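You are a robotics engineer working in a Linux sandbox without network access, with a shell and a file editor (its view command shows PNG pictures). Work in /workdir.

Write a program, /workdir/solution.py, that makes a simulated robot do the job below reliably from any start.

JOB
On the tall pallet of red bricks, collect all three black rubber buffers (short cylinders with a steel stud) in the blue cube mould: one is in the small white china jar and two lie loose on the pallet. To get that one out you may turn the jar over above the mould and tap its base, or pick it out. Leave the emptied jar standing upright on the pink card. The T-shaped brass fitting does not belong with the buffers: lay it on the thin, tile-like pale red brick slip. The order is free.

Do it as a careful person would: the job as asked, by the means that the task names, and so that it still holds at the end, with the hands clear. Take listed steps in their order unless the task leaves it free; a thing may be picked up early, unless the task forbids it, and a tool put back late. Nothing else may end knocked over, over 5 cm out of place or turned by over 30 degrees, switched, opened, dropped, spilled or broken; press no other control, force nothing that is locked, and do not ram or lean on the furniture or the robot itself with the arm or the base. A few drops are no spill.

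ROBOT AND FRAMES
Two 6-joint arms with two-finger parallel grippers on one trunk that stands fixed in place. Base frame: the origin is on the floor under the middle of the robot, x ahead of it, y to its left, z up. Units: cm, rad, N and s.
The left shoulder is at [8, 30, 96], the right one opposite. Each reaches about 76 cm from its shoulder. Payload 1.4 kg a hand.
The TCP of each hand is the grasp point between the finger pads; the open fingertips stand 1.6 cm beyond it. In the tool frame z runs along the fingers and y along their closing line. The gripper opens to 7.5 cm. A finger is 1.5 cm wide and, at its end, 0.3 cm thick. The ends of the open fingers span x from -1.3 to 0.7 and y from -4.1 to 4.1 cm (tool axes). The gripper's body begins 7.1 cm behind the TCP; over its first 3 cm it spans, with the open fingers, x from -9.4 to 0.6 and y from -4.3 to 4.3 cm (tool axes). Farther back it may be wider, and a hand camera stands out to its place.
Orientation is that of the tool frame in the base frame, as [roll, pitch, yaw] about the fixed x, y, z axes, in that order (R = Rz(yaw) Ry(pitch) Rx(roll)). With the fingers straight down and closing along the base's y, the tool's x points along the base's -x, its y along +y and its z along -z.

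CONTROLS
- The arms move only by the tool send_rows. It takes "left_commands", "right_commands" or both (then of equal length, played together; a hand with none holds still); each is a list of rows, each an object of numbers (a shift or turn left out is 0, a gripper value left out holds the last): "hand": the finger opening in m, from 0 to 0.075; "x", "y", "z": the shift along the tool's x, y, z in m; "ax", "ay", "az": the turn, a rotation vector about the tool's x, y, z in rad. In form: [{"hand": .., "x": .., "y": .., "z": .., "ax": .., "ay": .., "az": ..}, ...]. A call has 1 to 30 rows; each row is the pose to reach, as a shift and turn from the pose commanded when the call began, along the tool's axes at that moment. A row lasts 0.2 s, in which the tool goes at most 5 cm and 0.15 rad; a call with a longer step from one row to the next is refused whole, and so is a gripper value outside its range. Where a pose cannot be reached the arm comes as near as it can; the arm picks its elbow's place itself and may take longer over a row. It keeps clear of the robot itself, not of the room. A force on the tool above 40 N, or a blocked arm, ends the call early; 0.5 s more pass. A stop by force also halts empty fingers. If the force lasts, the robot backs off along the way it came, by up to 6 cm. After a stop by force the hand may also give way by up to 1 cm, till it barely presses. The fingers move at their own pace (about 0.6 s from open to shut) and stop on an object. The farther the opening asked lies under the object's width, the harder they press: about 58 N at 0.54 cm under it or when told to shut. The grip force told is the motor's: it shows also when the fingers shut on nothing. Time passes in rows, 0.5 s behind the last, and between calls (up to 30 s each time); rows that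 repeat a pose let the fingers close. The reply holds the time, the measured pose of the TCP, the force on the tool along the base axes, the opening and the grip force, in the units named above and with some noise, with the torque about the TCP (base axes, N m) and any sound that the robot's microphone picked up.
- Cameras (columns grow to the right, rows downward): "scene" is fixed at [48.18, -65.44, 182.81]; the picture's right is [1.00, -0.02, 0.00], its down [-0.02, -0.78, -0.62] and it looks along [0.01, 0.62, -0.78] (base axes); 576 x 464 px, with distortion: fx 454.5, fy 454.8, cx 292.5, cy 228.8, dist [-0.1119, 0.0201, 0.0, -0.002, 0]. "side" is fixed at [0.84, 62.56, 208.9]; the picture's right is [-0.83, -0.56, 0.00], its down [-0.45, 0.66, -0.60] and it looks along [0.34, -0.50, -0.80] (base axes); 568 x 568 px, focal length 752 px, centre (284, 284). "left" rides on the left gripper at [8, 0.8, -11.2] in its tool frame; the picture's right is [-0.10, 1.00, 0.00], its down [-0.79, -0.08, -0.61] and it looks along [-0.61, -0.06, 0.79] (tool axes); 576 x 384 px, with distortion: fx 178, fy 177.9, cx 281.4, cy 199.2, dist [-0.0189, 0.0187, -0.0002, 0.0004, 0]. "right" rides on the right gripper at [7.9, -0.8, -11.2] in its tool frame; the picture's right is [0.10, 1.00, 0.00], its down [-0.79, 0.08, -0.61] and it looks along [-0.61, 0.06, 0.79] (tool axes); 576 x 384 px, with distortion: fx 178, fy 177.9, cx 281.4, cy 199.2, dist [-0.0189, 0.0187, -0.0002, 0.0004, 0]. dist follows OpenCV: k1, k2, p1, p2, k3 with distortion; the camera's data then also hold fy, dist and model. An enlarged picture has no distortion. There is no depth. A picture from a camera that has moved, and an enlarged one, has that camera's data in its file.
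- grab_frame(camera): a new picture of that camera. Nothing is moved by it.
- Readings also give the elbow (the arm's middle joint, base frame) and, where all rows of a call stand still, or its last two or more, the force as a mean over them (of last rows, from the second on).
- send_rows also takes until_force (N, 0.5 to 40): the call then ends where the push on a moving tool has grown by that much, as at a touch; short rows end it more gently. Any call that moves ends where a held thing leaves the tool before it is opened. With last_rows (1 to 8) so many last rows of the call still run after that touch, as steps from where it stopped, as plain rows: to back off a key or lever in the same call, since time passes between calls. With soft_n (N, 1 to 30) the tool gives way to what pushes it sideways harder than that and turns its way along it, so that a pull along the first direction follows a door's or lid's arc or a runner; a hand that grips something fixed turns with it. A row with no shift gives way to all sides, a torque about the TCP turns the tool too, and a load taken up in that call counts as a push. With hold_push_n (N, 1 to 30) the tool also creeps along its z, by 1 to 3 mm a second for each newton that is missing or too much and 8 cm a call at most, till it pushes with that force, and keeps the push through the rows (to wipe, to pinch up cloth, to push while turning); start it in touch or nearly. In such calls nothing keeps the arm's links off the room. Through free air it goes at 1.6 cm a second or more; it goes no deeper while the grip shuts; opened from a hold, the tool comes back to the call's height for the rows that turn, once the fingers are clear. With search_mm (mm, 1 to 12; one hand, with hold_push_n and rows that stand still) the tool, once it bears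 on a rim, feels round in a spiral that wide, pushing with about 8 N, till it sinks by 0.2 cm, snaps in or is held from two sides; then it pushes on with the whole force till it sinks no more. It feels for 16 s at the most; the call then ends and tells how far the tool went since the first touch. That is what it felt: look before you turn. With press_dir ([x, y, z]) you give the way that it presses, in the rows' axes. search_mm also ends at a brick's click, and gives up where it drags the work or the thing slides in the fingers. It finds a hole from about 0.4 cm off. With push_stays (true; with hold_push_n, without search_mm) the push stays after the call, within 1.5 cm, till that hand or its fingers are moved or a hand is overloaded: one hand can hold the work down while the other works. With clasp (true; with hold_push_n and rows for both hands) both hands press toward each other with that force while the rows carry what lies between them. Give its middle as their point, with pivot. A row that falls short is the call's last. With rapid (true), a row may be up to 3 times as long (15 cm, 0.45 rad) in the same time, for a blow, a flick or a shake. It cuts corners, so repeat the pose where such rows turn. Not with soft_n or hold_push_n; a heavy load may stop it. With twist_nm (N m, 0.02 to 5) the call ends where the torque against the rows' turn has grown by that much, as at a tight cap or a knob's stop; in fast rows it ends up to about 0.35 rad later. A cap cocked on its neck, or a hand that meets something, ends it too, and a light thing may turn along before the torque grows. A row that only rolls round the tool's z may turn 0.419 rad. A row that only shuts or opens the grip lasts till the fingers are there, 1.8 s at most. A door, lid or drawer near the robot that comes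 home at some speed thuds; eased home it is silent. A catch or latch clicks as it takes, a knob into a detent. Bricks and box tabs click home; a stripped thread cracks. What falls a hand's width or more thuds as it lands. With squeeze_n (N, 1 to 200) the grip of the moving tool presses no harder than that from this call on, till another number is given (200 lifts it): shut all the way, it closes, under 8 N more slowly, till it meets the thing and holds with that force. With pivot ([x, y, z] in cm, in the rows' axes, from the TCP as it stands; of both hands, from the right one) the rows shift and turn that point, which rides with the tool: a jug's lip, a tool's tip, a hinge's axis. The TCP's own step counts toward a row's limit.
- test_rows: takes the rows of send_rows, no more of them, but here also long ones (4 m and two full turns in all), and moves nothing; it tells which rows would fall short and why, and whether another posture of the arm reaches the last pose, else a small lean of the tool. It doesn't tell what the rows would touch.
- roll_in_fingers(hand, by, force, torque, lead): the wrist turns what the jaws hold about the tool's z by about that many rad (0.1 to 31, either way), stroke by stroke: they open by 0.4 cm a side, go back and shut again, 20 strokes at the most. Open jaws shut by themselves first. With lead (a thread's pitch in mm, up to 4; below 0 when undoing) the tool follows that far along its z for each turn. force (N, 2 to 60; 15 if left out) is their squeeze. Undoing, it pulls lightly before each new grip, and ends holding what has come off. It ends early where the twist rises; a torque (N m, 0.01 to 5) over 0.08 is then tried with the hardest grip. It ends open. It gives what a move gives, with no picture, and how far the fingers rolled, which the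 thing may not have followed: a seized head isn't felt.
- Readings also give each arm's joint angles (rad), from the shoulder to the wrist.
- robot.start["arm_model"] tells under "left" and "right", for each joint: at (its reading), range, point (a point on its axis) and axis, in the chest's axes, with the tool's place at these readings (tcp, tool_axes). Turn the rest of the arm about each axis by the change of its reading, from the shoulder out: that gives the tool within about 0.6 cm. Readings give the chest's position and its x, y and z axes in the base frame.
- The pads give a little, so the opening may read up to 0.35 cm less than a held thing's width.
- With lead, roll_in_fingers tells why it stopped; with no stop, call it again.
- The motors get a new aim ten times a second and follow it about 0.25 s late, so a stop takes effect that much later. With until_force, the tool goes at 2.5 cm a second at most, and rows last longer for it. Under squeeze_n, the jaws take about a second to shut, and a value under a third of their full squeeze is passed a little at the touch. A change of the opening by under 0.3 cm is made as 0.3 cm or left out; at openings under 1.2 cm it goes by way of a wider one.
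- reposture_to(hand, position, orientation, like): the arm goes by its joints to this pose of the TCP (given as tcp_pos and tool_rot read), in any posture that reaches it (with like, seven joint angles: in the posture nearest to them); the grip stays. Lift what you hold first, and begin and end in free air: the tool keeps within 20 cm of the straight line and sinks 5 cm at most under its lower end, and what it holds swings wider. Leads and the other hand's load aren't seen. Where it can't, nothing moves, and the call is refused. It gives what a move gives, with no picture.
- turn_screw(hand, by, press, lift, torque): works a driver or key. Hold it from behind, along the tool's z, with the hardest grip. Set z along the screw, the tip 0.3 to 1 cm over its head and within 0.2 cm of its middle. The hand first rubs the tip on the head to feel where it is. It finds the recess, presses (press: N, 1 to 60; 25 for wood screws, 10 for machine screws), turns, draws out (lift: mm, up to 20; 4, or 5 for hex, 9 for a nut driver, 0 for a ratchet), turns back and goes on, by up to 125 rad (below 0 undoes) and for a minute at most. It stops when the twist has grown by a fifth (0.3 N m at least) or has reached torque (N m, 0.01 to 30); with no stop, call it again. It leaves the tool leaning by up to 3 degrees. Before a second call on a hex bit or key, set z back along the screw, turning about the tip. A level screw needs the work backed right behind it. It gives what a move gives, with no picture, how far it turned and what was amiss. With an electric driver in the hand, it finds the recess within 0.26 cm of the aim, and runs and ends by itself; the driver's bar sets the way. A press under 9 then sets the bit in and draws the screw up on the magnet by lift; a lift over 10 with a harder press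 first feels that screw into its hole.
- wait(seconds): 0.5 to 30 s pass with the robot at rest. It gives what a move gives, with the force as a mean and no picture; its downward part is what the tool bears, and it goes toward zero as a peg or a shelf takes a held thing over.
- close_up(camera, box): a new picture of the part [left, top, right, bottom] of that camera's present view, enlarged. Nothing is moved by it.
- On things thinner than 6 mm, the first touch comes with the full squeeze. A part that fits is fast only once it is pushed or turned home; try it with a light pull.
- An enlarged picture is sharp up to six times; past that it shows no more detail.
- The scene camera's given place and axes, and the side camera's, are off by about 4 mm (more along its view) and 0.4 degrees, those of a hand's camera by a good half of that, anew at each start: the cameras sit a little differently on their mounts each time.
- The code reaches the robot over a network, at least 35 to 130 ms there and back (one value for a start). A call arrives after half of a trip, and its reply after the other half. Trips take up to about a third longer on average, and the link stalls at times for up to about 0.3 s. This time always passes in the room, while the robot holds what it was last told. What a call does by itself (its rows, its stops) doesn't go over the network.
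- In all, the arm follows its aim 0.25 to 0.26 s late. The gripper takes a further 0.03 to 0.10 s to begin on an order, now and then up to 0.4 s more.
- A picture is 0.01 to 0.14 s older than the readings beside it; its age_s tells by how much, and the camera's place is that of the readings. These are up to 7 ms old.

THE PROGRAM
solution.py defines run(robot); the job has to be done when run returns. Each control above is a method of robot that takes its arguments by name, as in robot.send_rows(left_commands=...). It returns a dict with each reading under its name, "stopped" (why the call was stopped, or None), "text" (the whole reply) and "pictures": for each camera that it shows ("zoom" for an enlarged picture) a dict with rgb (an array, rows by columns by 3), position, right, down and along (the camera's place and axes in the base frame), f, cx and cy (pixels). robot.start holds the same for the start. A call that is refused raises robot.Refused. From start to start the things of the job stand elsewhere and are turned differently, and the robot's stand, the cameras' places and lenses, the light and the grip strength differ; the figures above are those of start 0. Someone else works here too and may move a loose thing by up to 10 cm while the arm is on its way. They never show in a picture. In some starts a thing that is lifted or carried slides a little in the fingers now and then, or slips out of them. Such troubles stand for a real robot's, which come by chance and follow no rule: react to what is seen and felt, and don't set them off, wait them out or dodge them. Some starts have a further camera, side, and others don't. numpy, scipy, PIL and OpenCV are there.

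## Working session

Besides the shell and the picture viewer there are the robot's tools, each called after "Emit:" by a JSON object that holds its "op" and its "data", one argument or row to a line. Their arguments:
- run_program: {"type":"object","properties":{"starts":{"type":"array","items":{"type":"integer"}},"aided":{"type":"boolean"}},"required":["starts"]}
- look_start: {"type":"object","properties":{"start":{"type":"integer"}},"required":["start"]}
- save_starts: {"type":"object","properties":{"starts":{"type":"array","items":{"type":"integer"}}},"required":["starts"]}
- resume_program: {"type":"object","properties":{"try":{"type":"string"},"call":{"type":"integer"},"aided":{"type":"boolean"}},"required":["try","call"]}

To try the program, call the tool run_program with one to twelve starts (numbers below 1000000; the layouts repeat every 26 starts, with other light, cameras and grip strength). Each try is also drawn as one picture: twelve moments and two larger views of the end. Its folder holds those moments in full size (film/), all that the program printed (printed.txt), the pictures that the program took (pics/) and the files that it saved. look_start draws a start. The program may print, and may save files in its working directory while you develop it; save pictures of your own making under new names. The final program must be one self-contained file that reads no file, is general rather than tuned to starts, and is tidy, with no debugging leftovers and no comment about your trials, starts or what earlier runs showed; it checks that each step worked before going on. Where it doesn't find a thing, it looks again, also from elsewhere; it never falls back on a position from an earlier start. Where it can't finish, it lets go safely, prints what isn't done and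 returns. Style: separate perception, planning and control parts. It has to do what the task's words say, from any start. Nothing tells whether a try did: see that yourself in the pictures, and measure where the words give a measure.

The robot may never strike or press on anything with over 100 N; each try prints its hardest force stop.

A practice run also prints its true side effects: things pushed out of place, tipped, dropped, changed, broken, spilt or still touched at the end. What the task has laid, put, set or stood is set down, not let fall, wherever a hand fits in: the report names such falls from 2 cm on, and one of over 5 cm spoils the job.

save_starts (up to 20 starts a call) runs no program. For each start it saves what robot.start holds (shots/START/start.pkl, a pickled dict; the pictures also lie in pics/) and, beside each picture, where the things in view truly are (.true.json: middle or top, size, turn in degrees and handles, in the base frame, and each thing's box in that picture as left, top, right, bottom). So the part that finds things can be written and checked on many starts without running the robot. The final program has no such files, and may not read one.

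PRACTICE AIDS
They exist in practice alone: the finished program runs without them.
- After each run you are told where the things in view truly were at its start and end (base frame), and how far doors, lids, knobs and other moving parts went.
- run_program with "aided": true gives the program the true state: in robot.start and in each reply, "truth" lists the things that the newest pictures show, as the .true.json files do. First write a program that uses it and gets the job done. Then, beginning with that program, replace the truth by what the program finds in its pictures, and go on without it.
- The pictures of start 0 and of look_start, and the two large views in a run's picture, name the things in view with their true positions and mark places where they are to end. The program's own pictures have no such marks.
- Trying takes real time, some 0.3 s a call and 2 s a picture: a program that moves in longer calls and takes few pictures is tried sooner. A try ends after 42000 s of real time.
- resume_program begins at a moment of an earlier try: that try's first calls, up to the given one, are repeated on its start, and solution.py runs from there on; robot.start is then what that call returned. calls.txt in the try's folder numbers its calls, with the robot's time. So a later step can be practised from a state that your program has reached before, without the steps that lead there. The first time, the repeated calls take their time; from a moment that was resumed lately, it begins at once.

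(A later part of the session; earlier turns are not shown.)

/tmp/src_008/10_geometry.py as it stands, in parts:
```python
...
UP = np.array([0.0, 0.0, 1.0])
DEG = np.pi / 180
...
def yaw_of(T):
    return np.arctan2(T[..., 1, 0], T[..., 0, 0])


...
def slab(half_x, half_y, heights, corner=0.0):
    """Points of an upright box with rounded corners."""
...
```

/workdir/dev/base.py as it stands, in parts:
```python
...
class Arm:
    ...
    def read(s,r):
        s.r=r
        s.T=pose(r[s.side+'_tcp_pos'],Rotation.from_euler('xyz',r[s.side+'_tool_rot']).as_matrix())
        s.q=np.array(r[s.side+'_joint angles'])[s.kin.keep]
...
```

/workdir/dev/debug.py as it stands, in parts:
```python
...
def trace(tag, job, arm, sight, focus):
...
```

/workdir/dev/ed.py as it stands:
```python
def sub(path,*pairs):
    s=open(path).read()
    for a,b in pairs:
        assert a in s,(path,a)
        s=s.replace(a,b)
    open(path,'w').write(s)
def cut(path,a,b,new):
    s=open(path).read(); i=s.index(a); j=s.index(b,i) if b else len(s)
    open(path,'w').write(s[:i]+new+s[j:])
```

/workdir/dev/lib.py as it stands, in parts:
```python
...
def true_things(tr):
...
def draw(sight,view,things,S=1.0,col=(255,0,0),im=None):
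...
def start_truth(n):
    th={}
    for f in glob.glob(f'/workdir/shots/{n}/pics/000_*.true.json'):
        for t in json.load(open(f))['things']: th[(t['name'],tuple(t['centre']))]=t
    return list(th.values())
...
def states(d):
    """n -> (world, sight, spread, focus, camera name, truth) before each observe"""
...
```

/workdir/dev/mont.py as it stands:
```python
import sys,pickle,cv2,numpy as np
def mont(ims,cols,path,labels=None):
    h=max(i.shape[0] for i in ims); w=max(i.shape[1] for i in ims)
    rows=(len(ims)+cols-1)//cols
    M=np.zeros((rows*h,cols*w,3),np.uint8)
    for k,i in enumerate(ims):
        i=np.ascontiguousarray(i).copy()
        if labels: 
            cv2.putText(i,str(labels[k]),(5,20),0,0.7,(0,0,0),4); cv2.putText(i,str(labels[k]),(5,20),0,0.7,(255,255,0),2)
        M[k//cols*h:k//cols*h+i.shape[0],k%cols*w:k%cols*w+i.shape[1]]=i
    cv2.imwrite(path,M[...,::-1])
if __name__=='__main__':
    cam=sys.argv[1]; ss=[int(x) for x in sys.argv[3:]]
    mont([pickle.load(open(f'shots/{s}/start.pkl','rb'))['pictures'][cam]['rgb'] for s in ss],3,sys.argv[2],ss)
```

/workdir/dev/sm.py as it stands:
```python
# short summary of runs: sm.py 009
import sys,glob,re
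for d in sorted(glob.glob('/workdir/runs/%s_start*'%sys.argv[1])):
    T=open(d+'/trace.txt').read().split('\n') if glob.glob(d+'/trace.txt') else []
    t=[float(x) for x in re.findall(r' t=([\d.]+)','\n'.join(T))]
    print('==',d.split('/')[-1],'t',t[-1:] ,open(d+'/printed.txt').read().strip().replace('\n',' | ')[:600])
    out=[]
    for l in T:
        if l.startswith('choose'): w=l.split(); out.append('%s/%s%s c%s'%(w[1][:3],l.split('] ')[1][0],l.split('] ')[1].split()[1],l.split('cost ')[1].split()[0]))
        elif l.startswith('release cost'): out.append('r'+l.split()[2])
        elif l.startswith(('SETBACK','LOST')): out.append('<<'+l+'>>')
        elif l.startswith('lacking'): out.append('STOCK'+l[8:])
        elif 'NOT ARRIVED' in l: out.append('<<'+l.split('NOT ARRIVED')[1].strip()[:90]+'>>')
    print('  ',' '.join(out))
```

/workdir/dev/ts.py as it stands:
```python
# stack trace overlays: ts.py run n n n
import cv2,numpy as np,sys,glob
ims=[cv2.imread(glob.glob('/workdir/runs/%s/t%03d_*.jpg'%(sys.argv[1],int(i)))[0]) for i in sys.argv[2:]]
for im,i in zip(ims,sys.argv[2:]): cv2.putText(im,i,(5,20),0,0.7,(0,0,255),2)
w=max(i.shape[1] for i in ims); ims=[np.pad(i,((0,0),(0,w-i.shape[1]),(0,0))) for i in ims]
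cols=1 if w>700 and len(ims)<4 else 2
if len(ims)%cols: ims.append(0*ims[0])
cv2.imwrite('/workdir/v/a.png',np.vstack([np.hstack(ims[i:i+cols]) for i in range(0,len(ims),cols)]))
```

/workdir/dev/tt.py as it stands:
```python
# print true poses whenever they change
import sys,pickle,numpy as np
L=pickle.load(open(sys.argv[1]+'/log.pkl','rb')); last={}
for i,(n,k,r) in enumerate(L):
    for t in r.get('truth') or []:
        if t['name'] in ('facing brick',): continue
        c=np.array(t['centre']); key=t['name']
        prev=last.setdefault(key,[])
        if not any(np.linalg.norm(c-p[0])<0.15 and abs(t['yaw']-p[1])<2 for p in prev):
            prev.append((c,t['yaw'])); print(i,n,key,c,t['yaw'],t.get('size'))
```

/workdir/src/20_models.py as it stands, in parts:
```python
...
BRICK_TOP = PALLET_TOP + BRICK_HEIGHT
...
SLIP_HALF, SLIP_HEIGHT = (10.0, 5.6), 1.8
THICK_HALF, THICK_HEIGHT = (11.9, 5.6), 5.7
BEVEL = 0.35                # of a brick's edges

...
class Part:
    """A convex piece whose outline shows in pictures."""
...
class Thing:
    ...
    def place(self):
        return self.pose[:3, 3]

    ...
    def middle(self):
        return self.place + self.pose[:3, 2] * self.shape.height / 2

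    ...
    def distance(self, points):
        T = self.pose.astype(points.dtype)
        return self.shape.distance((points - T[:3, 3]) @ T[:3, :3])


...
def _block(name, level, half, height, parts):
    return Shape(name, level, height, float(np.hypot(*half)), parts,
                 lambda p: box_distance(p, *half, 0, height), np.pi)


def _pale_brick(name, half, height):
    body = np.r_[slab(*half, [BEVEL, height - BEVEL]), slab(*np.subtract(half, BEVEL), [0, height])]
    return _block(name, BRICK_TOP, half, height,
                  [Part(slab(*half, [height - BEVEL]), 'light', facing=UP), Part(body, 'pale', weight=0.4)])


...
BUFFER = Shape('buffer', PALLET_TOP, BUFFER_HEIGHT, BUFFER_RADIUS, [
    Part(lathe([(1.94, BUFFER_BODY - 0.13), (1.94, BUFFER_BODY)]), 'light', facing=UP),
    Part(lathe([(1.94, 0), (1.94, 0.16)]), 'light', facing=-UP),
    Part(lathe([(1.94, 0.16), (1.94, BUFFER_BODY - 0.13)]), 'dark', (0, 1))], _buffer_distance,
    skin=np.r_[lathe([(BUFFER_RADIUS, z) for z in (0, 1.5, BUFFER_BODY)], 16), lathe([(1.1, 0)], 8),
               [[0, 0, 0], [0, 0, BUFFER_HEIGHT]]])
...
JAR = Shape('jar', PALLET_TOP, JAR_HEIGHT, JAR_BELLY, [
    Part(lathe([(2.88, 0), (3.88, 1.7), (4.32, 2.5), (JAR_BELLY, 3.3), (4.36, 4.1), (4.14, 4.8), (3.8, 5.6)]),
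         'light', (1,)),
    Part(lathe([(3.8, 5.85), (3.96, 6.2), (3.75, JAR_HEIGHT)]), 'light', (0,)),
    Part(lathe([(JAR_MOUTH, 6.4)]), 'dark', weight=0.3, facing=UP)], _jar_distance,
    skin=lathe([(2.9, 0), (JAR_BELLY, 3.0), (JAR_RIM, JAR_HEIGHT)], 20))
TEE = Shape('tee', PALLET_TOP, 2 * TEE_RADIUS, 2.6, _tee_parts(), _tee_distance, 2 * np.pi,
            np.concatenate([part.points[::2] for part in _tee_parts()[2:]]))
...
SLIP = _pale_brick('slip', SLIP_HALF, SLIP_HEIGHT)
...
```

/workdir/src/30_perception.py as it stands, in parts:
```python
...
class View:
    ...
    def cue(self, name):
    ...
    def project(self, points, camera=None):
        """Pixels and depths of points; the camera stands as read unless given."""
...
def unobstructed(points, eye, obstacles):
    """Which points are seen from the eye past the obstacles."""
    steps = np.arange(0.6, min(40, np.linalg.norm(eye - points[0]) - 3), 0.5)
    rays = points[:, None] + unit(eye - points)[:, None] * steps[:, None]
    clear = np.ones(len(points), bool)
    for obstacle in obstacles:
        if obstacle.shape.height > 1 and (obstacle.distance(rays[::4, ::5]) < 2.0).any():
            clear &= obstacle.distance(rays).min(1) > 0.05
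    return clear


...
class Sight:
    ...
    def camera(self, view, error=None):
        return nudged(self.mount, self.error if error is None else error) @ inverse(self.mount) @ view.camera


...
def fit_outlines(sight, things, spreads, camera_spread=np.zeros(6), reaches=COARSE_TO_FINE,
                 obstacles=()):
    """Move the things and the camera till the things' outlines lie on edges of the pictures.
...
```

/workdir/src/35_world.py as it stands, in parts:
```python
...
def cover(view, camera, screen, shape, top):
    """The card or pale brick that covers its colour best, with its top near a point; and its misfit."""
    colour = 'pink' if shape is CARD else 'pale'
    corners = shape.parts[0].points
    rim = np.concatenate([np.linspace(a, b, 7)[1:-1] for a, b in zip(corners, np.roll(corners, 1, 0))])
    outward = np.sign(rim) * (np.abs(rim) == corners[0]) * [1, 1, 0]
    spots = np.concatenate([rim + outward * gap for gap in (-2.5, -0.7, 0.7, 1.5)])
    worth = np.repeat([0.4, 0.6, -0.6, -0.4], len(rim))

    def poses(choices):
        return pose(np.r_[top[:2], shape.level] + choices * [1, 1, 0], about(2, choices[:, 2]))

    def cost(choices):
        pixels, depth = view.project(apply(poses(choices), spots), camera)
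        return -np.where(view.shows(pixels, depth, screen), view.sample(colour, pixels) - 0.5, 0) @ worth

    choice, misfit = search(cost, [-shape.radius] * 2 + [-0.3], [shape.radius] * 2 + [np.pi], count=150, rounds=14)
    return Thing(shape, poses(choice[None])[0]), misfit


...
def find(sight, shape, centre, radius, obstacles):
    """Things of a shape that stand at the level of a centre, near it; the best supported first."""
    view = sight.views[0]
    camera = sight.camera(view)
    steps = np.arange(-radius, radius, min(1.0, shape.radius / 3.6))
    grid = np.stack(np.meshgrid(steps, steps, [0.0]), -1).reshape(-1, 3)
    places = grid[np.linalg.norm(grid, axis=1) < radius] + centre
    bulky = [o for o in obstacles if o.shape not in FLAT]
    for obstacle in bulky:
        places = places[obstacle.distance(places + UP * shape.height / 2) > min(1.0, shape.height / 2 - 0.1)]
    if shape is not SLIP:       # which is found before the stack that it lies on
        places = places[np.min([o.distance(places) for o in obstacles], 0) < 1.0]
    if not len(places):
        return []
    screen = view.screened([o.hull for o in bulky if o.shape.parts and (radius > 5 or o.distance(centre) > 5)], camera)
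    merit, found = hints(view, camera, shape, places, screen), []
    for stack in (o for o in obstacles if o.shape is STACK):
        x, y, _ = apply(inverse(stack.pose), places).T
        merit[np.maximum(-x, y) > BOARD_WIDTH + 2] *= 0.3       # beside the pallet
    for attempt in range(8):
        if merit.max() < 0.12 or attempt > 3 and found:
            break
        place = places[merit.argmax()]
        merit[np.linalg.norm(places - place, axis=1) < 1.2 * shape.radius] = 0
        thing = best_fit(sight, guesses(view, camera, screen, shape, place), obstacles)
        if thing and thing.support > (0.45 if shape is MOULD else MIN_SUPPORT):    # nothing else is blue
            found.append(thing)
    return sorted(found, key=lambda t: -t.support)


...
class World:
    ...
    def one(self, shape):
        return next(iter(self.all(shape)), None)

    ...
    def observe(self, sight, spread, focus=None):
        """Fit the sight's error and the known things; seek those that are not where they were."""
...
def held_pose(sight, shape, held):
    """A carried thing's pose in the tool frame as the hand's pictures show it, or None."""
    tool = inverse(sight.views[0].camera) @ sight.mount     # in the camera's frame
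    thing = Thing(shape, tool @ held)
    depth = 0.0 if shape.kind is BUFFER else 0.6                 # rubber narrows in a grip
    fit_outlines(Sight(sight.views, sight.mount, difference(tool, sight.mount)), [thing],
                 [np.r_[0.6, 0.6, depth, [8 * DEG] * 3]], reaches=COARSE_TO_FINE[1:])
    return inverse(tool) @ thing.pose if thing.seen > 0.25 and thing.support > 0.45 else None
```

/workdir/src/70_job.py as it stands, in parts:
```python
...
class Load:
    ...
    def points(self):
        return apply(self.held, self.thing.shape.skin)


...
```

```bash
cd /workdir; python dev/sm.py 011 | grep -v "^==.*Done.$" | cut -c1-700
```

```text
   STOCK[] buf/l1 c7.9 r1.9 r1.6 jar/r1 c1.1 r0.0 r0.0 buf/l0 c3.9 r3.2 r3.3 buf/l0 c1.1 r0.9 r0.9 tee/l2 c5.4 r2.7 r1.1 r1.4 STOCK[]
== 011_start11 t [417.1] transfer: the tee is not in its place | transfer: no hand gets at the tee | transfer: no hand gets at the tee | transfer: no hand gets at the tee | transfer: no hand gets at the tee | Not done: tee not in its place
   STOCK[] buf/r0 c4.8 r4.1 r4.0 jar/r0 c1.0 r0.0 r0.0 buf/l0 c3.7 r3.4 r3.3 buf/l1 c5.2 r2.7 r2.4 tee/r1 c1.9 r1.6 r0.9 r1.1 <<SETBACK transfer the tee is not in its place>> STOCK[] tee/l4 c83.0 <<SETBACK transfer no hand gets at the tee>> tee/l4 c83.0 <<SETBACK transfer no hand gets at the tee>> tee/l4 c83.0 <<SETBACK transfer no hand gets at the tee>> tee/l4 c83.0 <<SETBACK transfer no hand gets at the tee>> STOCK[]
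   STOCK[] buf/r0 c8.6 r6.4 r6.0 jar/r1 c1.2 r0.0 r0.1 buf/l0 c4.5 r4.2 r3.2 buf/l0 c4.3 r3.5 r3.4 tee/l1 c3.3 r2.8 r2.1 STOCK[]
   STOCK[] buf/r0 c4.7 r2.9 r2.8 jar/r0 c0.9 r0.0 r0.1 r0.1 buf/l1 c6.3 r3.7 r3.7 buf/r0 c3.6 r3.2 r3.6 tee/r1 c1.7 r0.7 r0.8 STOCK[]
   STOCK[] buf/r0 c6.0 r5.4 r3.9 jar/r1 c1.0 r0.0 r0.0 buf/l0 c3.5 r3.0 r2.7 buf/l0 c4.4 r3.4 r3.4 tee/l1 c3.7 <<stopped in row 7 (left hand): the held thing left the tool; the commanded pose is now the >> <<LOST tee [ 51.84  15.24 100.98] 0.0>> <<SETBACK pick it slipped out of the fingers>> <<SETBACK transfer the tee is not in its place>> STOCK[] tee/l1 c3.5 r3.1 r2.6 <<left hand out of reach, approached as far as the arm can: row 10 (row 10: the arm is stret>> <<SETBACK place the arm was stopped on its way>> <<left hand out of reach, approached as far as the arm can: row 7 (row 7: the arm is stretch>> <<SETBACK transfer the arm was stopped on its way>> STOCK[]
   STOCK[] buf/r0 c4.8 r2.7 r2.6 jar/r1 c0.8 r0.1 r0.1 buf/l0 c5.0 <<SETBACK pick it has been moved>> <<SETBACK transfer the buffer is not in its place>> buf/l0 c4.6 <<SETBACK pick it has been moved>> <<SETBACK transfer the buffer is not in its place>> buf/l0 c5.2 r4.2 r4.2 tee/l2 c21.7 <<SETBACK transfer no hand gets at the tee>> tee/l2 c21.7 r3.2 r2.5 buf/r0 c2.3 r1.3 r1.5 STOCK[]
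   STOCK[] buf/r1 c6.9 r2.8 r2.5 jar/r1 c1.1 r0.0 r0.1 buf/l0 c3.8 <<SETBACK pick it has been moved>> <<SETBACK transfer the buffer is not in its place>> buf/l0 c3.9 r3.9 r3.3 r3.4 buf/l0 c5.1 r4.8 r5.0 tee/l1 c3.8 r3.2 r2.8 STOCK[]
== 011_start22 t [420.7] pick: it slipped out of the fingers | transfer: the tee is not in its place | transfer: no hand gets at the tee | transfer: no hand gets at the tee | transfer: no hand gets at the tee | transfer: no hand gets at the tee | Not done: tee not in its place
   STOCK[] buf/l1 c6.4 r2.1 r1.8 jar/r0 c1.1 r0.0 r0.0 buf/l0 c4.7 r4.1 r4.1 buf/l0 c1.7 r1.3 r1.6 tee/l5 c2.5 <<stopped in row 6 (left hand): the held thing left the tool; the commanded pose is now the >> <<LOST tee [ 56.41  22.09 100.33] 0.0>> <<SETBACK pick it slipped out of the fingers>> <<SETBACK transfer the tee is not in its place>> STOCK[] tee/l5 c2.7 r2.2 r1.9 STOCK[] tee/r4 c2035.2 <<SETBACK transfer no hand gets at the tee>> tee/r4 c2035.2 <<SETBACK transfer no hand gets at the tee>> tee/r4 c2035.2 <<SETBACK transfer no hand gets at the tee>> tee/r4 c2035.2 <<SETBACK transfer no hand gets at the tee>> STOCK[]
   STOCK[] buf/r1 c6.3 r3.2 r2.2 jar/r1 c1.0 r0.0 r0.0 buf/l0 c4.2 r3.3 r3.2 buf/l0 c4.9 r4.1 r4.4 tee/r5 c4.0 r1.6 r1.2 STOCK[]
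== 011_start25 t [306.8] transfer: no hand gets at the jar | transfer: no hand gets at the jar | transfer: no hand gets at the jar | transfer: no hand gets at the jar | Not done: jar not in its place
   STOCK[] buf/l1 c5.9 r2.1 r1.7 jar/l0 c1031.5 <<SETBACK transfer no hand gets at the jar>> jar/l0 c1031.5 <<SETBACK transfer no hand gets at the jar>> buf/l0 c4.0 r3.6 r3.4 buf/l0 c2.1 r1.6 r1.5 tee/l0 c1.7 r1.1 r0.5 jar/l0 c1031.5 <<SETBACK transfer no hand gets at the jar>> jar/l0 c1031.5 <<SETBACK transfer no hand gets at the jar>> STOCK[]
   STOCK[] buf/l1 c7.3 r1.8 r1.7 jar/r1 c1.2 r0.0 r0.0 buf/l0 c5.1 r4.5 r4.6 buf/l0 c1.9 r1.4 r1.7 tee/l2 c7.9 r1.5 r0.8 STOCK[]
   STOCK[] buf/r1 c5.9 r3.4 r3.0 jar/r1 c0.9 r0.0 r0.0 r0.0 buf/l0 c2.9 r2.9 r2.6 buf/l0 c1.9 r2.9 r2.5 STOCK[] tee/l5 c2.6 r2.1 r1.8 STOCK[]
```

```bash
cd /workdir && for s in 11 22; do echo == $s; grep -v "^      miss\|^   send" runs/011_start$s/trace.txt | sed 's/err \[[^]]*\]//' | cut -c1-220 | tail -32; done
```

```text
== 11
release cost 1.6 [ 2.98  0.62  5.38 19.8  -7.58  0.01  0.58  0.39]
held [-0.81  0.03  1.3   5.94 -1.49  3.96] 4.59
#33 look r tcp [ 64.8  -2.9 113. ]  *sli:1.0/0.84 [ 69.19  -4.17 105.7 ]
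release cost 0.9 [ 1.    0.25 -1.45 17.61  2.46  0.01  0.67  0.34]
held [-0.29 -0.05  0.31  2.88 -2.96  1.23] 4.59
#34 look r tcp [ 63.2  -5.9 113.8]  *sli:1.0/0.67 [ 69.12  -4.2  105.7 ]
release cost 1.1 [ 1.02  0.15 -2.53 20.73  5.43  0.    0.69  0.34]
held [-0.15  0.    0.2   1.81 -0.23  0.58] 4.59
#35 look r tcp [ 64.2  -5.5 112.5]  *sli:1.0/0.80 [ 69.14  -4.34 105.7 ]
at release, off [ 0.06 -0.11 -0.58] 4.59
#36 look r tcp [ 61.2  -7.3 116.7]  sli:0.9/0.75 thi:0.0/0.00 *tee:1.0/0.32 [ 68.2   -4.18 107.5 ]
SETBACK transfer the tee is not in its place
#37 overview None None mou:1.0/0.85 sli:1.0/0.94 thi:1.0/0.86 car:0.7/0.92 jar:1.0/0.87 buf:0.5/0.70 buf:0.5/0.90 
#38 look l tcp [ 39.1  17.  116.6]  mou:1.0/0.90 sli:0.8/0.84 thi:0.4/0.46 car:0.5/0.89 jar:1.0/0.63 
#39 survey l tcp [ 39.1  17.  116.6]  mou:1.0/0.90 sli:0.8/0.84 thi:0.4/0.46 car:0.5/0.89 jar:1.0/0.63 
#40 look r tcp [ 39.1 -17.6 118.1]  mou:1.0/0.79 sli:1.0/0.91 thi:0.6/0.78 car:0.6/0.94 buf:0.2/0.72 jar:1.0/0.95 
#41 survey r tcp [ 39.1 -17.6 118.1]  mou:1.0/0.79 sli:1.0/0.91 thi:0.6/0.78 car:0.6/0.94 buf:0.2/0.72 jar:1.0/0.95 tee:0.4/1.00 
lacking []
choose tee [ 67.82  -4.03 105.7 ] left 4 cost 83.0 [-4.9  72.    1.38]
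SETBACK transfer no hand gets at the tee
choose tee [ 67.82  -4.03 105.7 ] left 4 cost 83.0 [-4.9  72.    1.38]
SETBACK transfer no hand gets at the tee
choose tee [ 67.82  -4.03 105.7 ] left 4 cost 83.0 [-4.9  72.    1.38]
SETBACK transfer no hand gets at the tee
choose tee [ 67.82  -4.03 105.7 ] left 4 cost 83.0 [-4.9  72.    1.38]
SETBACK transfer no hand gets at the tee
#42 overview None None mou:1.0/0.82 sli:1.0/0.92 thi:1.0/0.86 car:0.7/0.87 jar:1.0/0.89 buf:0.4/0.74 buf:0.5/0.90 tee:0.4/0.00 
#43 look l tcp [ 39.4  16.4 115.9]  mou:1.0/0.90 sli:0.8/0.87 thi:0.4/0.41 car:0.5/0.92 jar:1.0/0.64 tee:0.3/0.00 
#44 survey l tcp [ 39.4  16.4 115.9]  mou:1.0/0.90 sli:0.8/0.87 thi:0.4/0.41 car:0.5/0.92 jar:1.0/0.64 tee:0.3/0.00 
#45 look r tcp [ 40.2 -17.3 115.8]  mou:1.0/0.73 sli:0.9/0.89 thi:0.6/0.66 car:0.6/0.94 buf:0.1/1.00 jar:1.0/0.95 tee:0.4/1.00 
#46 survey r tcp [ 40.2 -17.3 115.8]  mou:1.0/0.73 sli:0.9/0.89 thi:0.6/0.66 car:0.6/0.94 buf:0.1/1.00 jar:1.0/0.95 tee:0.4/1.00 
lacking []
== 22
at grip, off [ 0.05 -0.05  0.78]
corrected, off [ 0.09  0.18 -0.21]
gripped 3.29
release cost 2.2 [  2.04   0.47  39.19  24.35 -25.92   0.     0.63   0.03]
held [-0.52 -0.5   0.74  8.59  1.44  1.37] 3.29
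#43 look l tcp [ 67.6   3.6 113.5]  *sli:1.0/0.69 [ 72.31   1.6  105.7 ]
release cost 1.9 [  1.52   0.17  37.12  22.82 -19.09   0.     0.68   0.  ]
held [-0.31 -0.21  0.52  4.57  0.53  1.95] 3.29
#44 look l tcp [ 68.1   2.6 111.7]  *sli:0.6/0.96 [ 72.36   1.59 105.7 ]
at release, off [0.22 0.14 0.4 ] 3.29
corrected, off [ 0.15 -0.39  0.37]
#45 look l tcp [ 64.4   3.4 117.2]  sli:0.7/0.55 *tee:1.0/1.00 [ 70.13   1.9  107.5 ]
#46 overview None None mou:0.9/0.19 car:0.7/0.00 sli:1.0/0.99 buf:0.1/0.78 jar:1.0/0.07 thi:1.0/0.59 tee:1.0/0.70 
#47 look l tcp [ 40.7  20.2 116.6]  mou:1.0/0.93 car:0.7/0.97 sli:0.6/0.90 buf:0.0/1.00 jar:1.0/0.80 thi:0.6/0.76 tee:1.0/0.64 
#48 survey l tcp [ 40.7  20.2 116.6]  mou:1.0/0.93 car:0.7/0.97 sli:0.6/0.90 buf:0.0/1.00 jar:1.0/0.80 thi:0.6/0.76 tee:1.0/0.64 
#49 look r tcp [ 39.  -15.1 115.8]  mou:0.9/0.77 car:0.8/0.95 sli:0.7/0.84 jar:1.0/0.93 thi:0.6/0.60 tee:1.0/0.34 
#50 survey r tcp [ 39.  -15.1 115.8]  mou:0.9/0.77 car:0.8/0.95 sli:0.7/0.84 jar:1.0/0.93 thi:0.6/0.60 tee1:0.5/0.88 
lacking []
choose tee1 [ 69.26   1.37 105.7 ] right 4 cost 2035.2 [ 0.02 72.    1.45]
SETBACK transfer no hand gets at the tee
choose tee1 [ 69.26   1.37 105.7 ] right 4 cost 2035.2 [ 0.02 72.    1.45]
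SETBACK transfer no hand gets at the tee
choose tee1 [ 69.26   1.37 105.7 ] right 4 cost 2035.2 [ 0.02 72.    1.45]
SETBACK transfer no hand gets at the tee
choose tee1 [ 69.26   1.37 105.7 ] right 4 cost 2035.2 [ 0.02 72.    1.45]
SETBACK transfer no hand gets at the tee
#51 overview None None mou:1.0/0.40 car:0.7/0.00 sli:1.0/0.96 buf:0.3/0.20 jar:1.0/0.13 thi:1.0/0.69 tee:0.4/1.00 
#52 look l tcp [ 41.4  21.  116.1]  mou:0.8/0.95 car:0.7/0.97 sli:0.6/0.82 jar:1.0/0.74 thi:0.6/0.70 tee:0.1/0.58 
#53 survey l tcp [ 41.4  21.  116.1]  mou:0.8/0.95 car:0.7/0.97 sli:0.6/0.82 jar:1.0/0.74 thi:0.6/0.70 tee:0.1/0.58 
#54 look r tcp [ 38.9 -15.2 115.9]  mou:0.9/0.89 car:0.8/0.96 sli:0.8/0.77 jar:1.0/0.93 thi:0.6/0.62 tee:0.4/0.50 
#55 survey r tcp [ 38.9 -15.2 115.9]  mou:0.9/0.89 car:0.8/0.96 sli:0.8/0.77 jar:1.0/0.93 thi:0.6/0.62 tee:0.4/0.50 
lacking []
```

```bash
cd /workdir && python dev/ts.py 011_start11 33 34 35 36; cp v/a.png v/b.png; python dev/ts.py 011_start22 45 46 48 50; python dev/tt.py runs/011_start11 | tail -8
```

```text
127 send_rows rubber buffer [46.4 -1.9 98.4] -109.0 [3.9, 3.9, 4.8]
128 send_rows rubber buffer [45.5 -2.6 97.7] -111.0 [3.9, 3.9, 4.8]
148 send_rows brass tee [ 44.8  15.5 104. ] 113.0 [4.7, 3.4, 2.1]
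149 send_rows brass tee [ 64.3  -2.1 112.9] 118.0 [4.7, 3.4, 2.1]
153 send_rows brass tee [ 62.5  -5.  113.9] 112.0 [4.7, 3.4, 2.1]
157 send_rows brass tee [ 63.2  -4.6 112.7] 112.0 [4.7, 3.4, 2.1]
161 send_rows brass tee [ 64.5  -4.6 109.1] 112.0 [4.7, 3.4, 2.1]
162 send_rows brass tee [ 64.6  -4.4 108.5] 112.0 [4.7, 3.4, 2.1]
```

View /workdir/v/b.png

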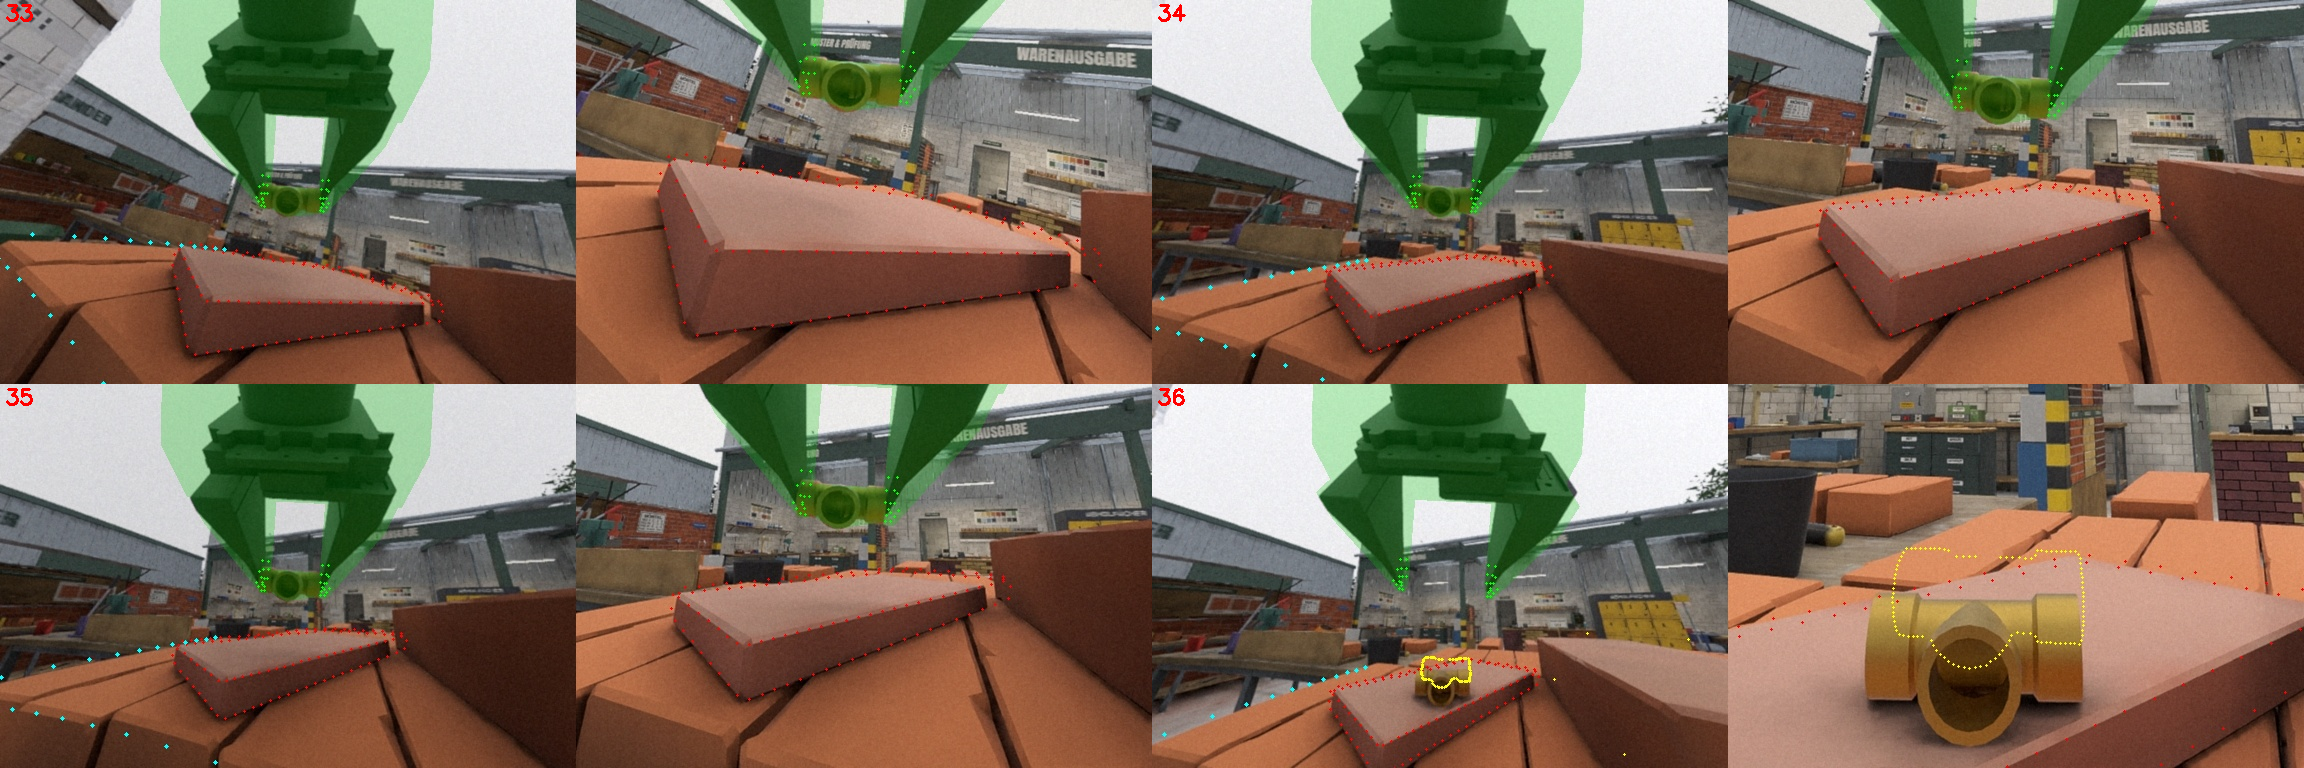

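View /workdir/v/a.png

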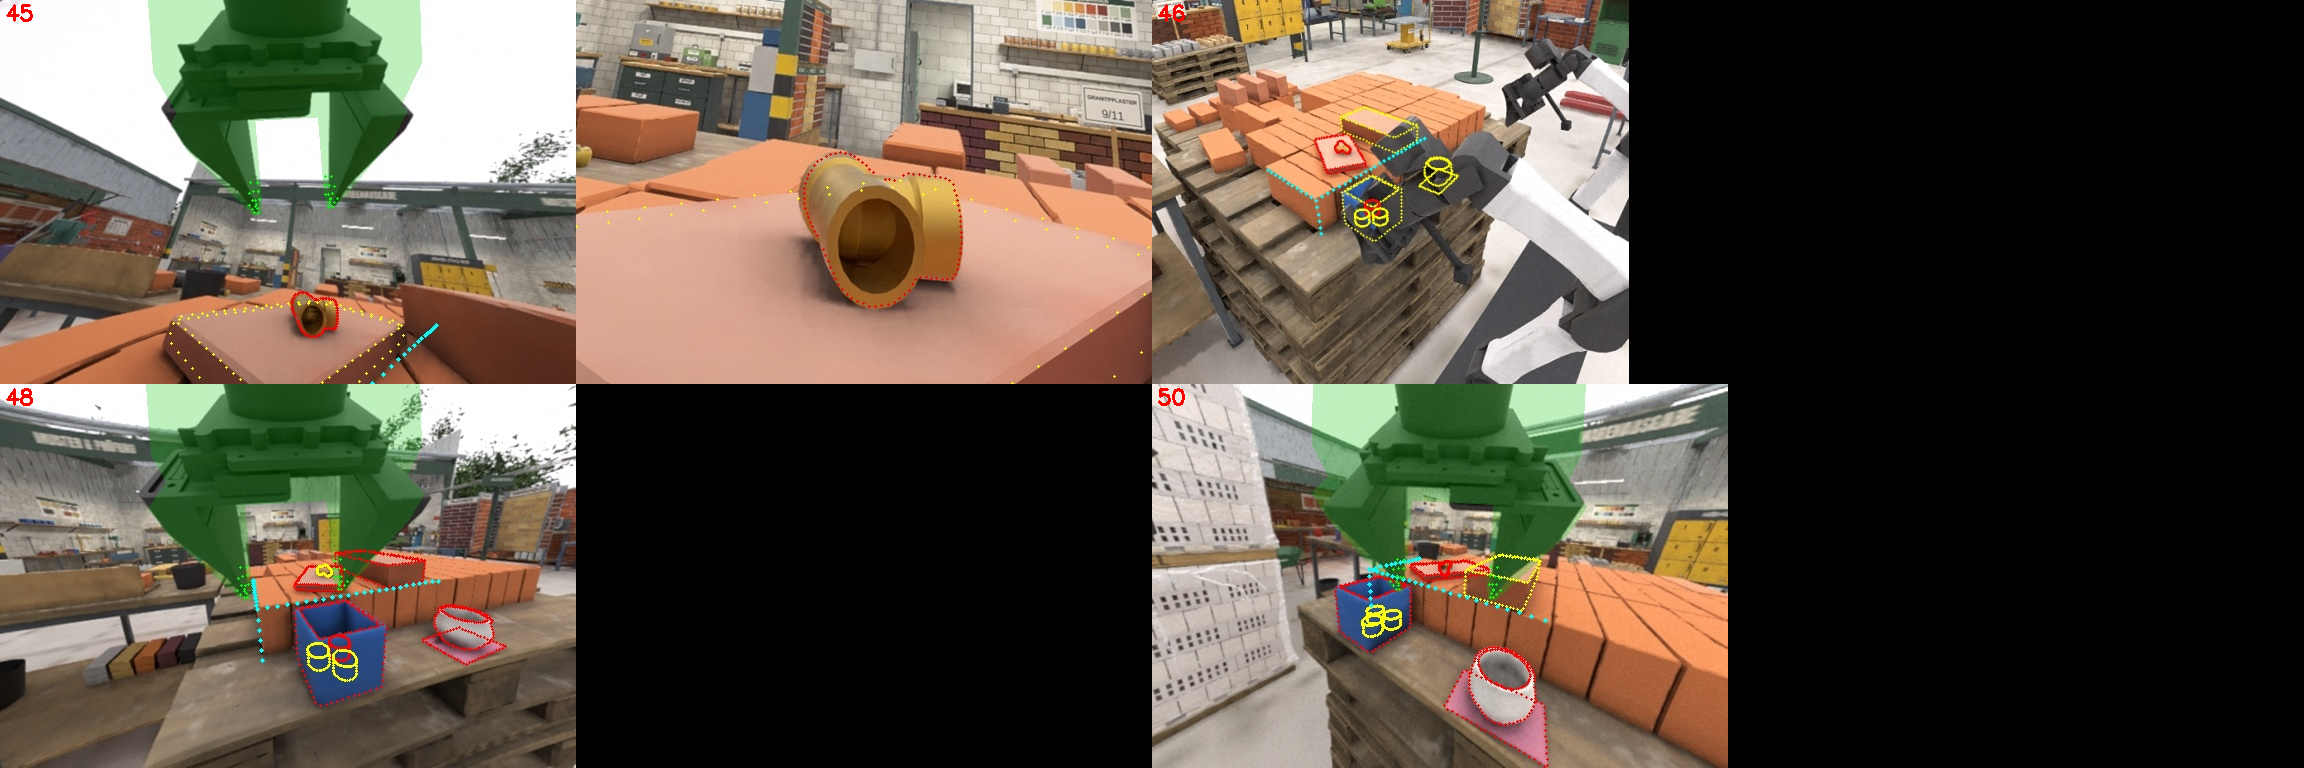

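```bash
cd /workdir && python - <<'E'
exec(open('dev/lib.py').read())
import collections
S=collections.defaultdict(set)
for n in range(40):
    for t in start_truth(n): S[t['name']].add(tuple(t['size']))
for k,v in S.items(): print(k,v if len(v)<6 else len(v))
St=states('011_start11')
for n in (32,33,34,35,36):
    W,s,sp,f=St[n]()
    tr=true_things(s.truth); sl=[t for t in tr if t.shape is SLIP]
    W.observe(s,sp,f)
    print(n,'sp',sp[0],'err',s.error/[1,1,1,DEG,DEG,DEG],'slip',W.one(SLIP).place,yaw_of(W.one(SLIP).pose)/DEG,W.one(SLIP).spread,[(t.shape.name[:3],round(t.seen,1),round(t.support,2)) for t in W.things if t.seen>0])
    # true error: fit with true things fixed
    W2,s2,_,_=St[n]()
    if not sl: continue
    for e0 in (s2.error.copy(),):
        s2.error=e0; fit_outlines(s2,tr,[np.zeros(6)]*len(tr),np.r_[[1.5]*3,[4*DEG]*3],obstacles=tr)
        print('    true err',s2.error/[1,1,1,DEG,DEG,DEG],sl[0].place,[(t.shape.name[:3],round(t.seen,1),round(t.support,2)) for t in tr if t.seen>0])
E
```

```text
rubber buffer {(3.9, 3.9, 4.8)}
empty cube mould {(11.6, 11.6, 10.8)}
sugar bowl {(8.9, 8.9, 6.5)}
index card {(12.7, 7.6, 0.2)}
brass tee {(4.7, 3.4, 2.1)}
brick slip {(20.0, 11.2, 1.8)}
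facing brick {(23.8, 11.1, 6.4), (23.8, 11.0, 6.4), (24.0, 11.2, 5.6), (23.8, 11.2, 6.4)}
32 sp 0.24586347970943825 err [ 1.56 -2.99 -2.92 -5.44  5.2   0.13] slip [ 69.87  -3.46 105.7 ] 156.39454249189703 0.40737544782010915 [('mou', np.float64(0.1), np.float64(1.0)), ('tee', np.float64(1.0), np.float64(0.98))]
    true err [ 1.34 -2.36 -2.91 -5.78  5.08 -0.14] [ 69.5  -2.6 105.7] [('mou', np.float64(0.1), np.float64(0.83)), ('tee', np.float64(1.0), np.float64(0.99))]
33 sp 0.6 err [ 1.61 -1.81 -4.65 -1.86  7.62  0.59] slip [ 69.19  -4.17 105.7 ] 156.52102334493298 0.33389329487098324 [('sli', np.float64(1.0), np.float64(0.84))]
    true err [ 1.12 -1.36 -4.22 -3.47  7.73  0.79] [ 69.5  -2.6 105.7] [('tee', np.float64(0.8), np.float64(0.22)), ('sli', np.float64(1.0), np.float64(0.71))]
34 sp 0.2925659133272306 err [ 1.6  -1.84 -4.86  0.3   7.38  1.55] slip [ 69.12  -4.2  105.7 ] 156.3237758471953 0.3158278367714444 [('sli', np.float64(1.0), np.float64(0.67))]
    true err [ 1.2  -0.81 -4.47 -1.15  7.18  0.07] [ 69.5  -2.6 105.7] [('tee', np.float64(0.7), np.float64(0.37)), ('sli', np.float64(1.0), np.float64(0.68))]
35 sp 0.23490506458346294 err [ 1.59 -1.77 -4.71 -0.93  8.11  1.45] slip [ 69.14  -4.34 105.7 ] 156.35673728354797 0.3158278367714444 [('sli', np.float64(1.0), np.float64(0.8))]
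    true err [ 1.8  -0.23 -4.63 -1.38  7.98  1.37] [ 69.5  -2.6 105.7] [('tee', np.float64(0.8), np.float64(0.36)), ('sli', np.float64(1.0), np.float64(0.76))]
36 sp 0.2835417501282131 err [ 1.68 -2.12 -4.43 -0.56  6.63 -0.08] slip [ 69.46  -3.8  105.7 ] 156.55953791234367 0.28985610793087413 [('sli', np.float64(0.9), np.float64(0.75)), ('thi', np.float64(0.0), np.float64(0.0)), ('tee', np.float64(1.0), np.float64(0.32))]
    true err [ 0.99 -1.38 -3.62 -1.84  8.37 -0.22] [ 69.5  -2.6 105.7] [('tee', np.float64(1.0), np.float64(0.95)), ('sli', np.float64(0.9), np.float64(0.6)), ('thi', np.float64(0.2), np.float64(0.41))]
```

```bash
cd /workdir && cat > dev/s1.py <<'E'
exec(open('dev/lib.py').read())
cases=[]
for d in ['011_start%d'%n for n in (11,22,8,13,14,19,23,25,10)]:
    St=states(d); T=open('runs/'+d+'/trace.txt').read().split('\n')
    ns=[int(l.split()[0][1:]) for l in T if l.startswith('#') and ('*sli' in l or ('*tee' in l and '107.5' in l))]
    for n in ns[:1]+ns[-1:]:
        if n not in St: continue
        W,s,sp,f=St[n](); tr=true_things(s.truth)
        if not any(t.shape is SLIP for t in tr): continue
        sl=[t for t in tr if t.shape is SLIP][0]
        W.observe(s,sp,f); s.error[:3]+=sl.place-W.one(SLIP).place
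        tee=[t for t in tr if t.shape is TEE and abs(t.place[2]-107.5)<.2]
        cases.append((d,n,s,sl,tee,s.error.copy()))
print(len(cases))
def test(name,parts):
    sh=_block('slip',BRICK_TOP,SLIP_HALF,1.8,parts); out=[]; dz=[]
    for d,n,s,sl,tee,e in cases:
        t=Thing(sh,sl.pose); s.error=e.copy()
        fit_outlines(s,[t],[np.zeros(6)],np.r_[[1.0]*3,[3*DEG]*3],obstacles=tee); out.append(t.support)
        if tee:
            k=replace(tee[0]); fit_outlines(s,[k],[np.r_[2,2,2,0,0,.2]])
            if k.support>.8: dz.append(k.place-tee[0].place)
    dz=np.array(dz); print(name,'support %.2f'%np.mean(out),'tee off mean',dz.mean(0),'sd',dz.std(0),len(dz),flush=True)
H=np.array(SLIP_HALF)
def body(h,b,b0=.35): return np.r_[slab(*H,[b0,h-b]),slab(*(H-b),[h]),slab(*(H-b0),[0])]
test('now',SLIP.parts)
test('sil only',[Part(body(1.8,.35),'pale')])
test('top only',[Part(slab(*H,[1.45]),'light',facing=UP)])
for h,b in ((1.8,.2),(1.8,.5),(1.6,.2),(1.6,.35)):
    test('h%.1f b%.2f'%(h,b),[Part(np.r_[slab(*H,[h-b]),slab(*(H-b),[h])],'light',facing=UP),Part(body(h,b,b),'pale',weight=.4)])
test('h1.8 b.35',[Part(np.r_[slab(*H,[1.45]),slab(*(H-.35),[1.8])],'light',facing=UP),Part(body(1.8,.35),'pale',weight=.4)])
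E
timeout 560 python dev/s1.py
```

```text
18
now support 0.79 tee off mean [ 0.64  0.   -0.33] sd [0.2  0.28 0.18] 9
sil only support 0.91 tee off mean [ 0.84  0.06 -0.27] sd [0.23 0.29 0.12] 9
top only support 0.65 tee off mean [ 0.75  0.01 -0.43] sd [0.28 0.26 0.18] 9
h1.8 b0.20 support 0.90 tee off mean [ 0.55  0.01 -0.19] sd [0.2  0.15 0.1 ] 9
h1.8 b0.50 support 0.80 tee off mean [ 0.33 -0.1  -0.26] sd [0.21 0.11 0.13] 9
h1.6 b0.20 support 0.86 tee off mean [ 0.73 -0.03 -0.41] sd [0.16 0.21 0.11] 9
h1.6 b0.35 support 0.80 tee off mean [ 0.53 -0.06 -0.4 ] sd [0.21 0.15 0.1 ] 9
h1.8 b.35 support 0.84 tee off mean [ 0.49 -0.09 -0.24] sd [0.11 0.13 0.12] 9
```

```bash
cd /workdir && cat > /tmp/e.py <<'E'
exec(open('dev/ed.py').read())
sub('src/20_models.py',("BEVEL = 0.35                #","BEVEL = 0.22                #"),
("""    body = np.r_[slab(*half, [BEVEL, height - BEVEL]), slab(*np.subtract(half, BEVEL), [0, height])]
    return _block(name, BRICK_TOP, half, height,
                  [Part(slab(*half, [height - BEVEL]), 'light', facing=UP), Part(body, 'pale', weight=0.4)])
""","""    top = np.r_[slab(*half, [height - BEVEL]), slab(*np.subtract(half, BEVEL), [height])]
    body = np.r_[top, top * [1, 1, -1] + UP * height]
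    return _block(name, BRICK_TOP, half, height, [Part(top, 'light', facing=UP), Part(body, 'pale', weight=0.4)])
"""))
sub('src/35_world.py',("corners = shape.parts[0].points\n","corners = shape.parts[0].points[:4]\n"),
("    depth = 0.0 if shape.kind is BUFFER else 0.6                 # rubber narrows in a grip\n","    depth = 0.6 if shape is JAR else 0.0        # a small thing's size tells too little of it\n"),
("""    for obstacle in bulky:
        places = places[obstacle.distance(places + UP * shape.height / 2) > min(1.0, shape.height / 2 - 0.1)]
""","""    for obstacle in obstacles:
        if obstacle.shape.height > 1:
            places = places[obstacle.distance(places + UP * min(shape.height / 2, 1.1)) > min(1.0, shape.height / 2 - 0.1)]
"""))
E
python /tmp/e.py; cat > /tmp/t.py <<'E'
exec(open('dev/lib.py').read())
St=states('011_start22'); ims=[]
for n in (46,47,49):
    W,s,sp,f=St[n](); W.fallen.add(TEE)
    W.observe(s,sp,f); t=W.one(TEE); print(n,t.shape is TEE,t.place,t.seen,t.support,t.spread,W.one(SLIP).place,W.one(SLIP).support)
    v=s.views[0]; px=v.project(t.middle[None],s.camera(v))[0][0].astype(int)
    im=draw(s,v,[t],8); c=cv2.resize((v.cue('brass')*255).astype(np.uint8),None,fx=8,fy=8)
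    sl=np.s_[px[1]*8-160:px[1]*8+160,px[0]*8-240:px[0]*8+240]
    ims.append(np.vstack([im[sl],np.dstack([c]*3)[sl]]))
cv2.imwrite('v/a.png',np.hstack(ims)[...,::-1])
E
python /tmp/t.py
```

```text
46 True [ 70.52   1.98 107.5 ] 1.0 0.5765765765765766 0.4210166651010764 [ 72.47   1.44 105.7 ] 0.9846938775510208
47 True [ 71.07   0.75 107.5 ] 0.96875 0.6559139784946236 0.2582261111480037 [ 72.53   1.45 105.7 ] 0.8571428571428569
49 True [ 71.02   0.75 107.5 ] 1.0 0.32967032967032966 0.2582261111480037 [ 72.5    1.39 105.7 ] 0.78988326848249
```

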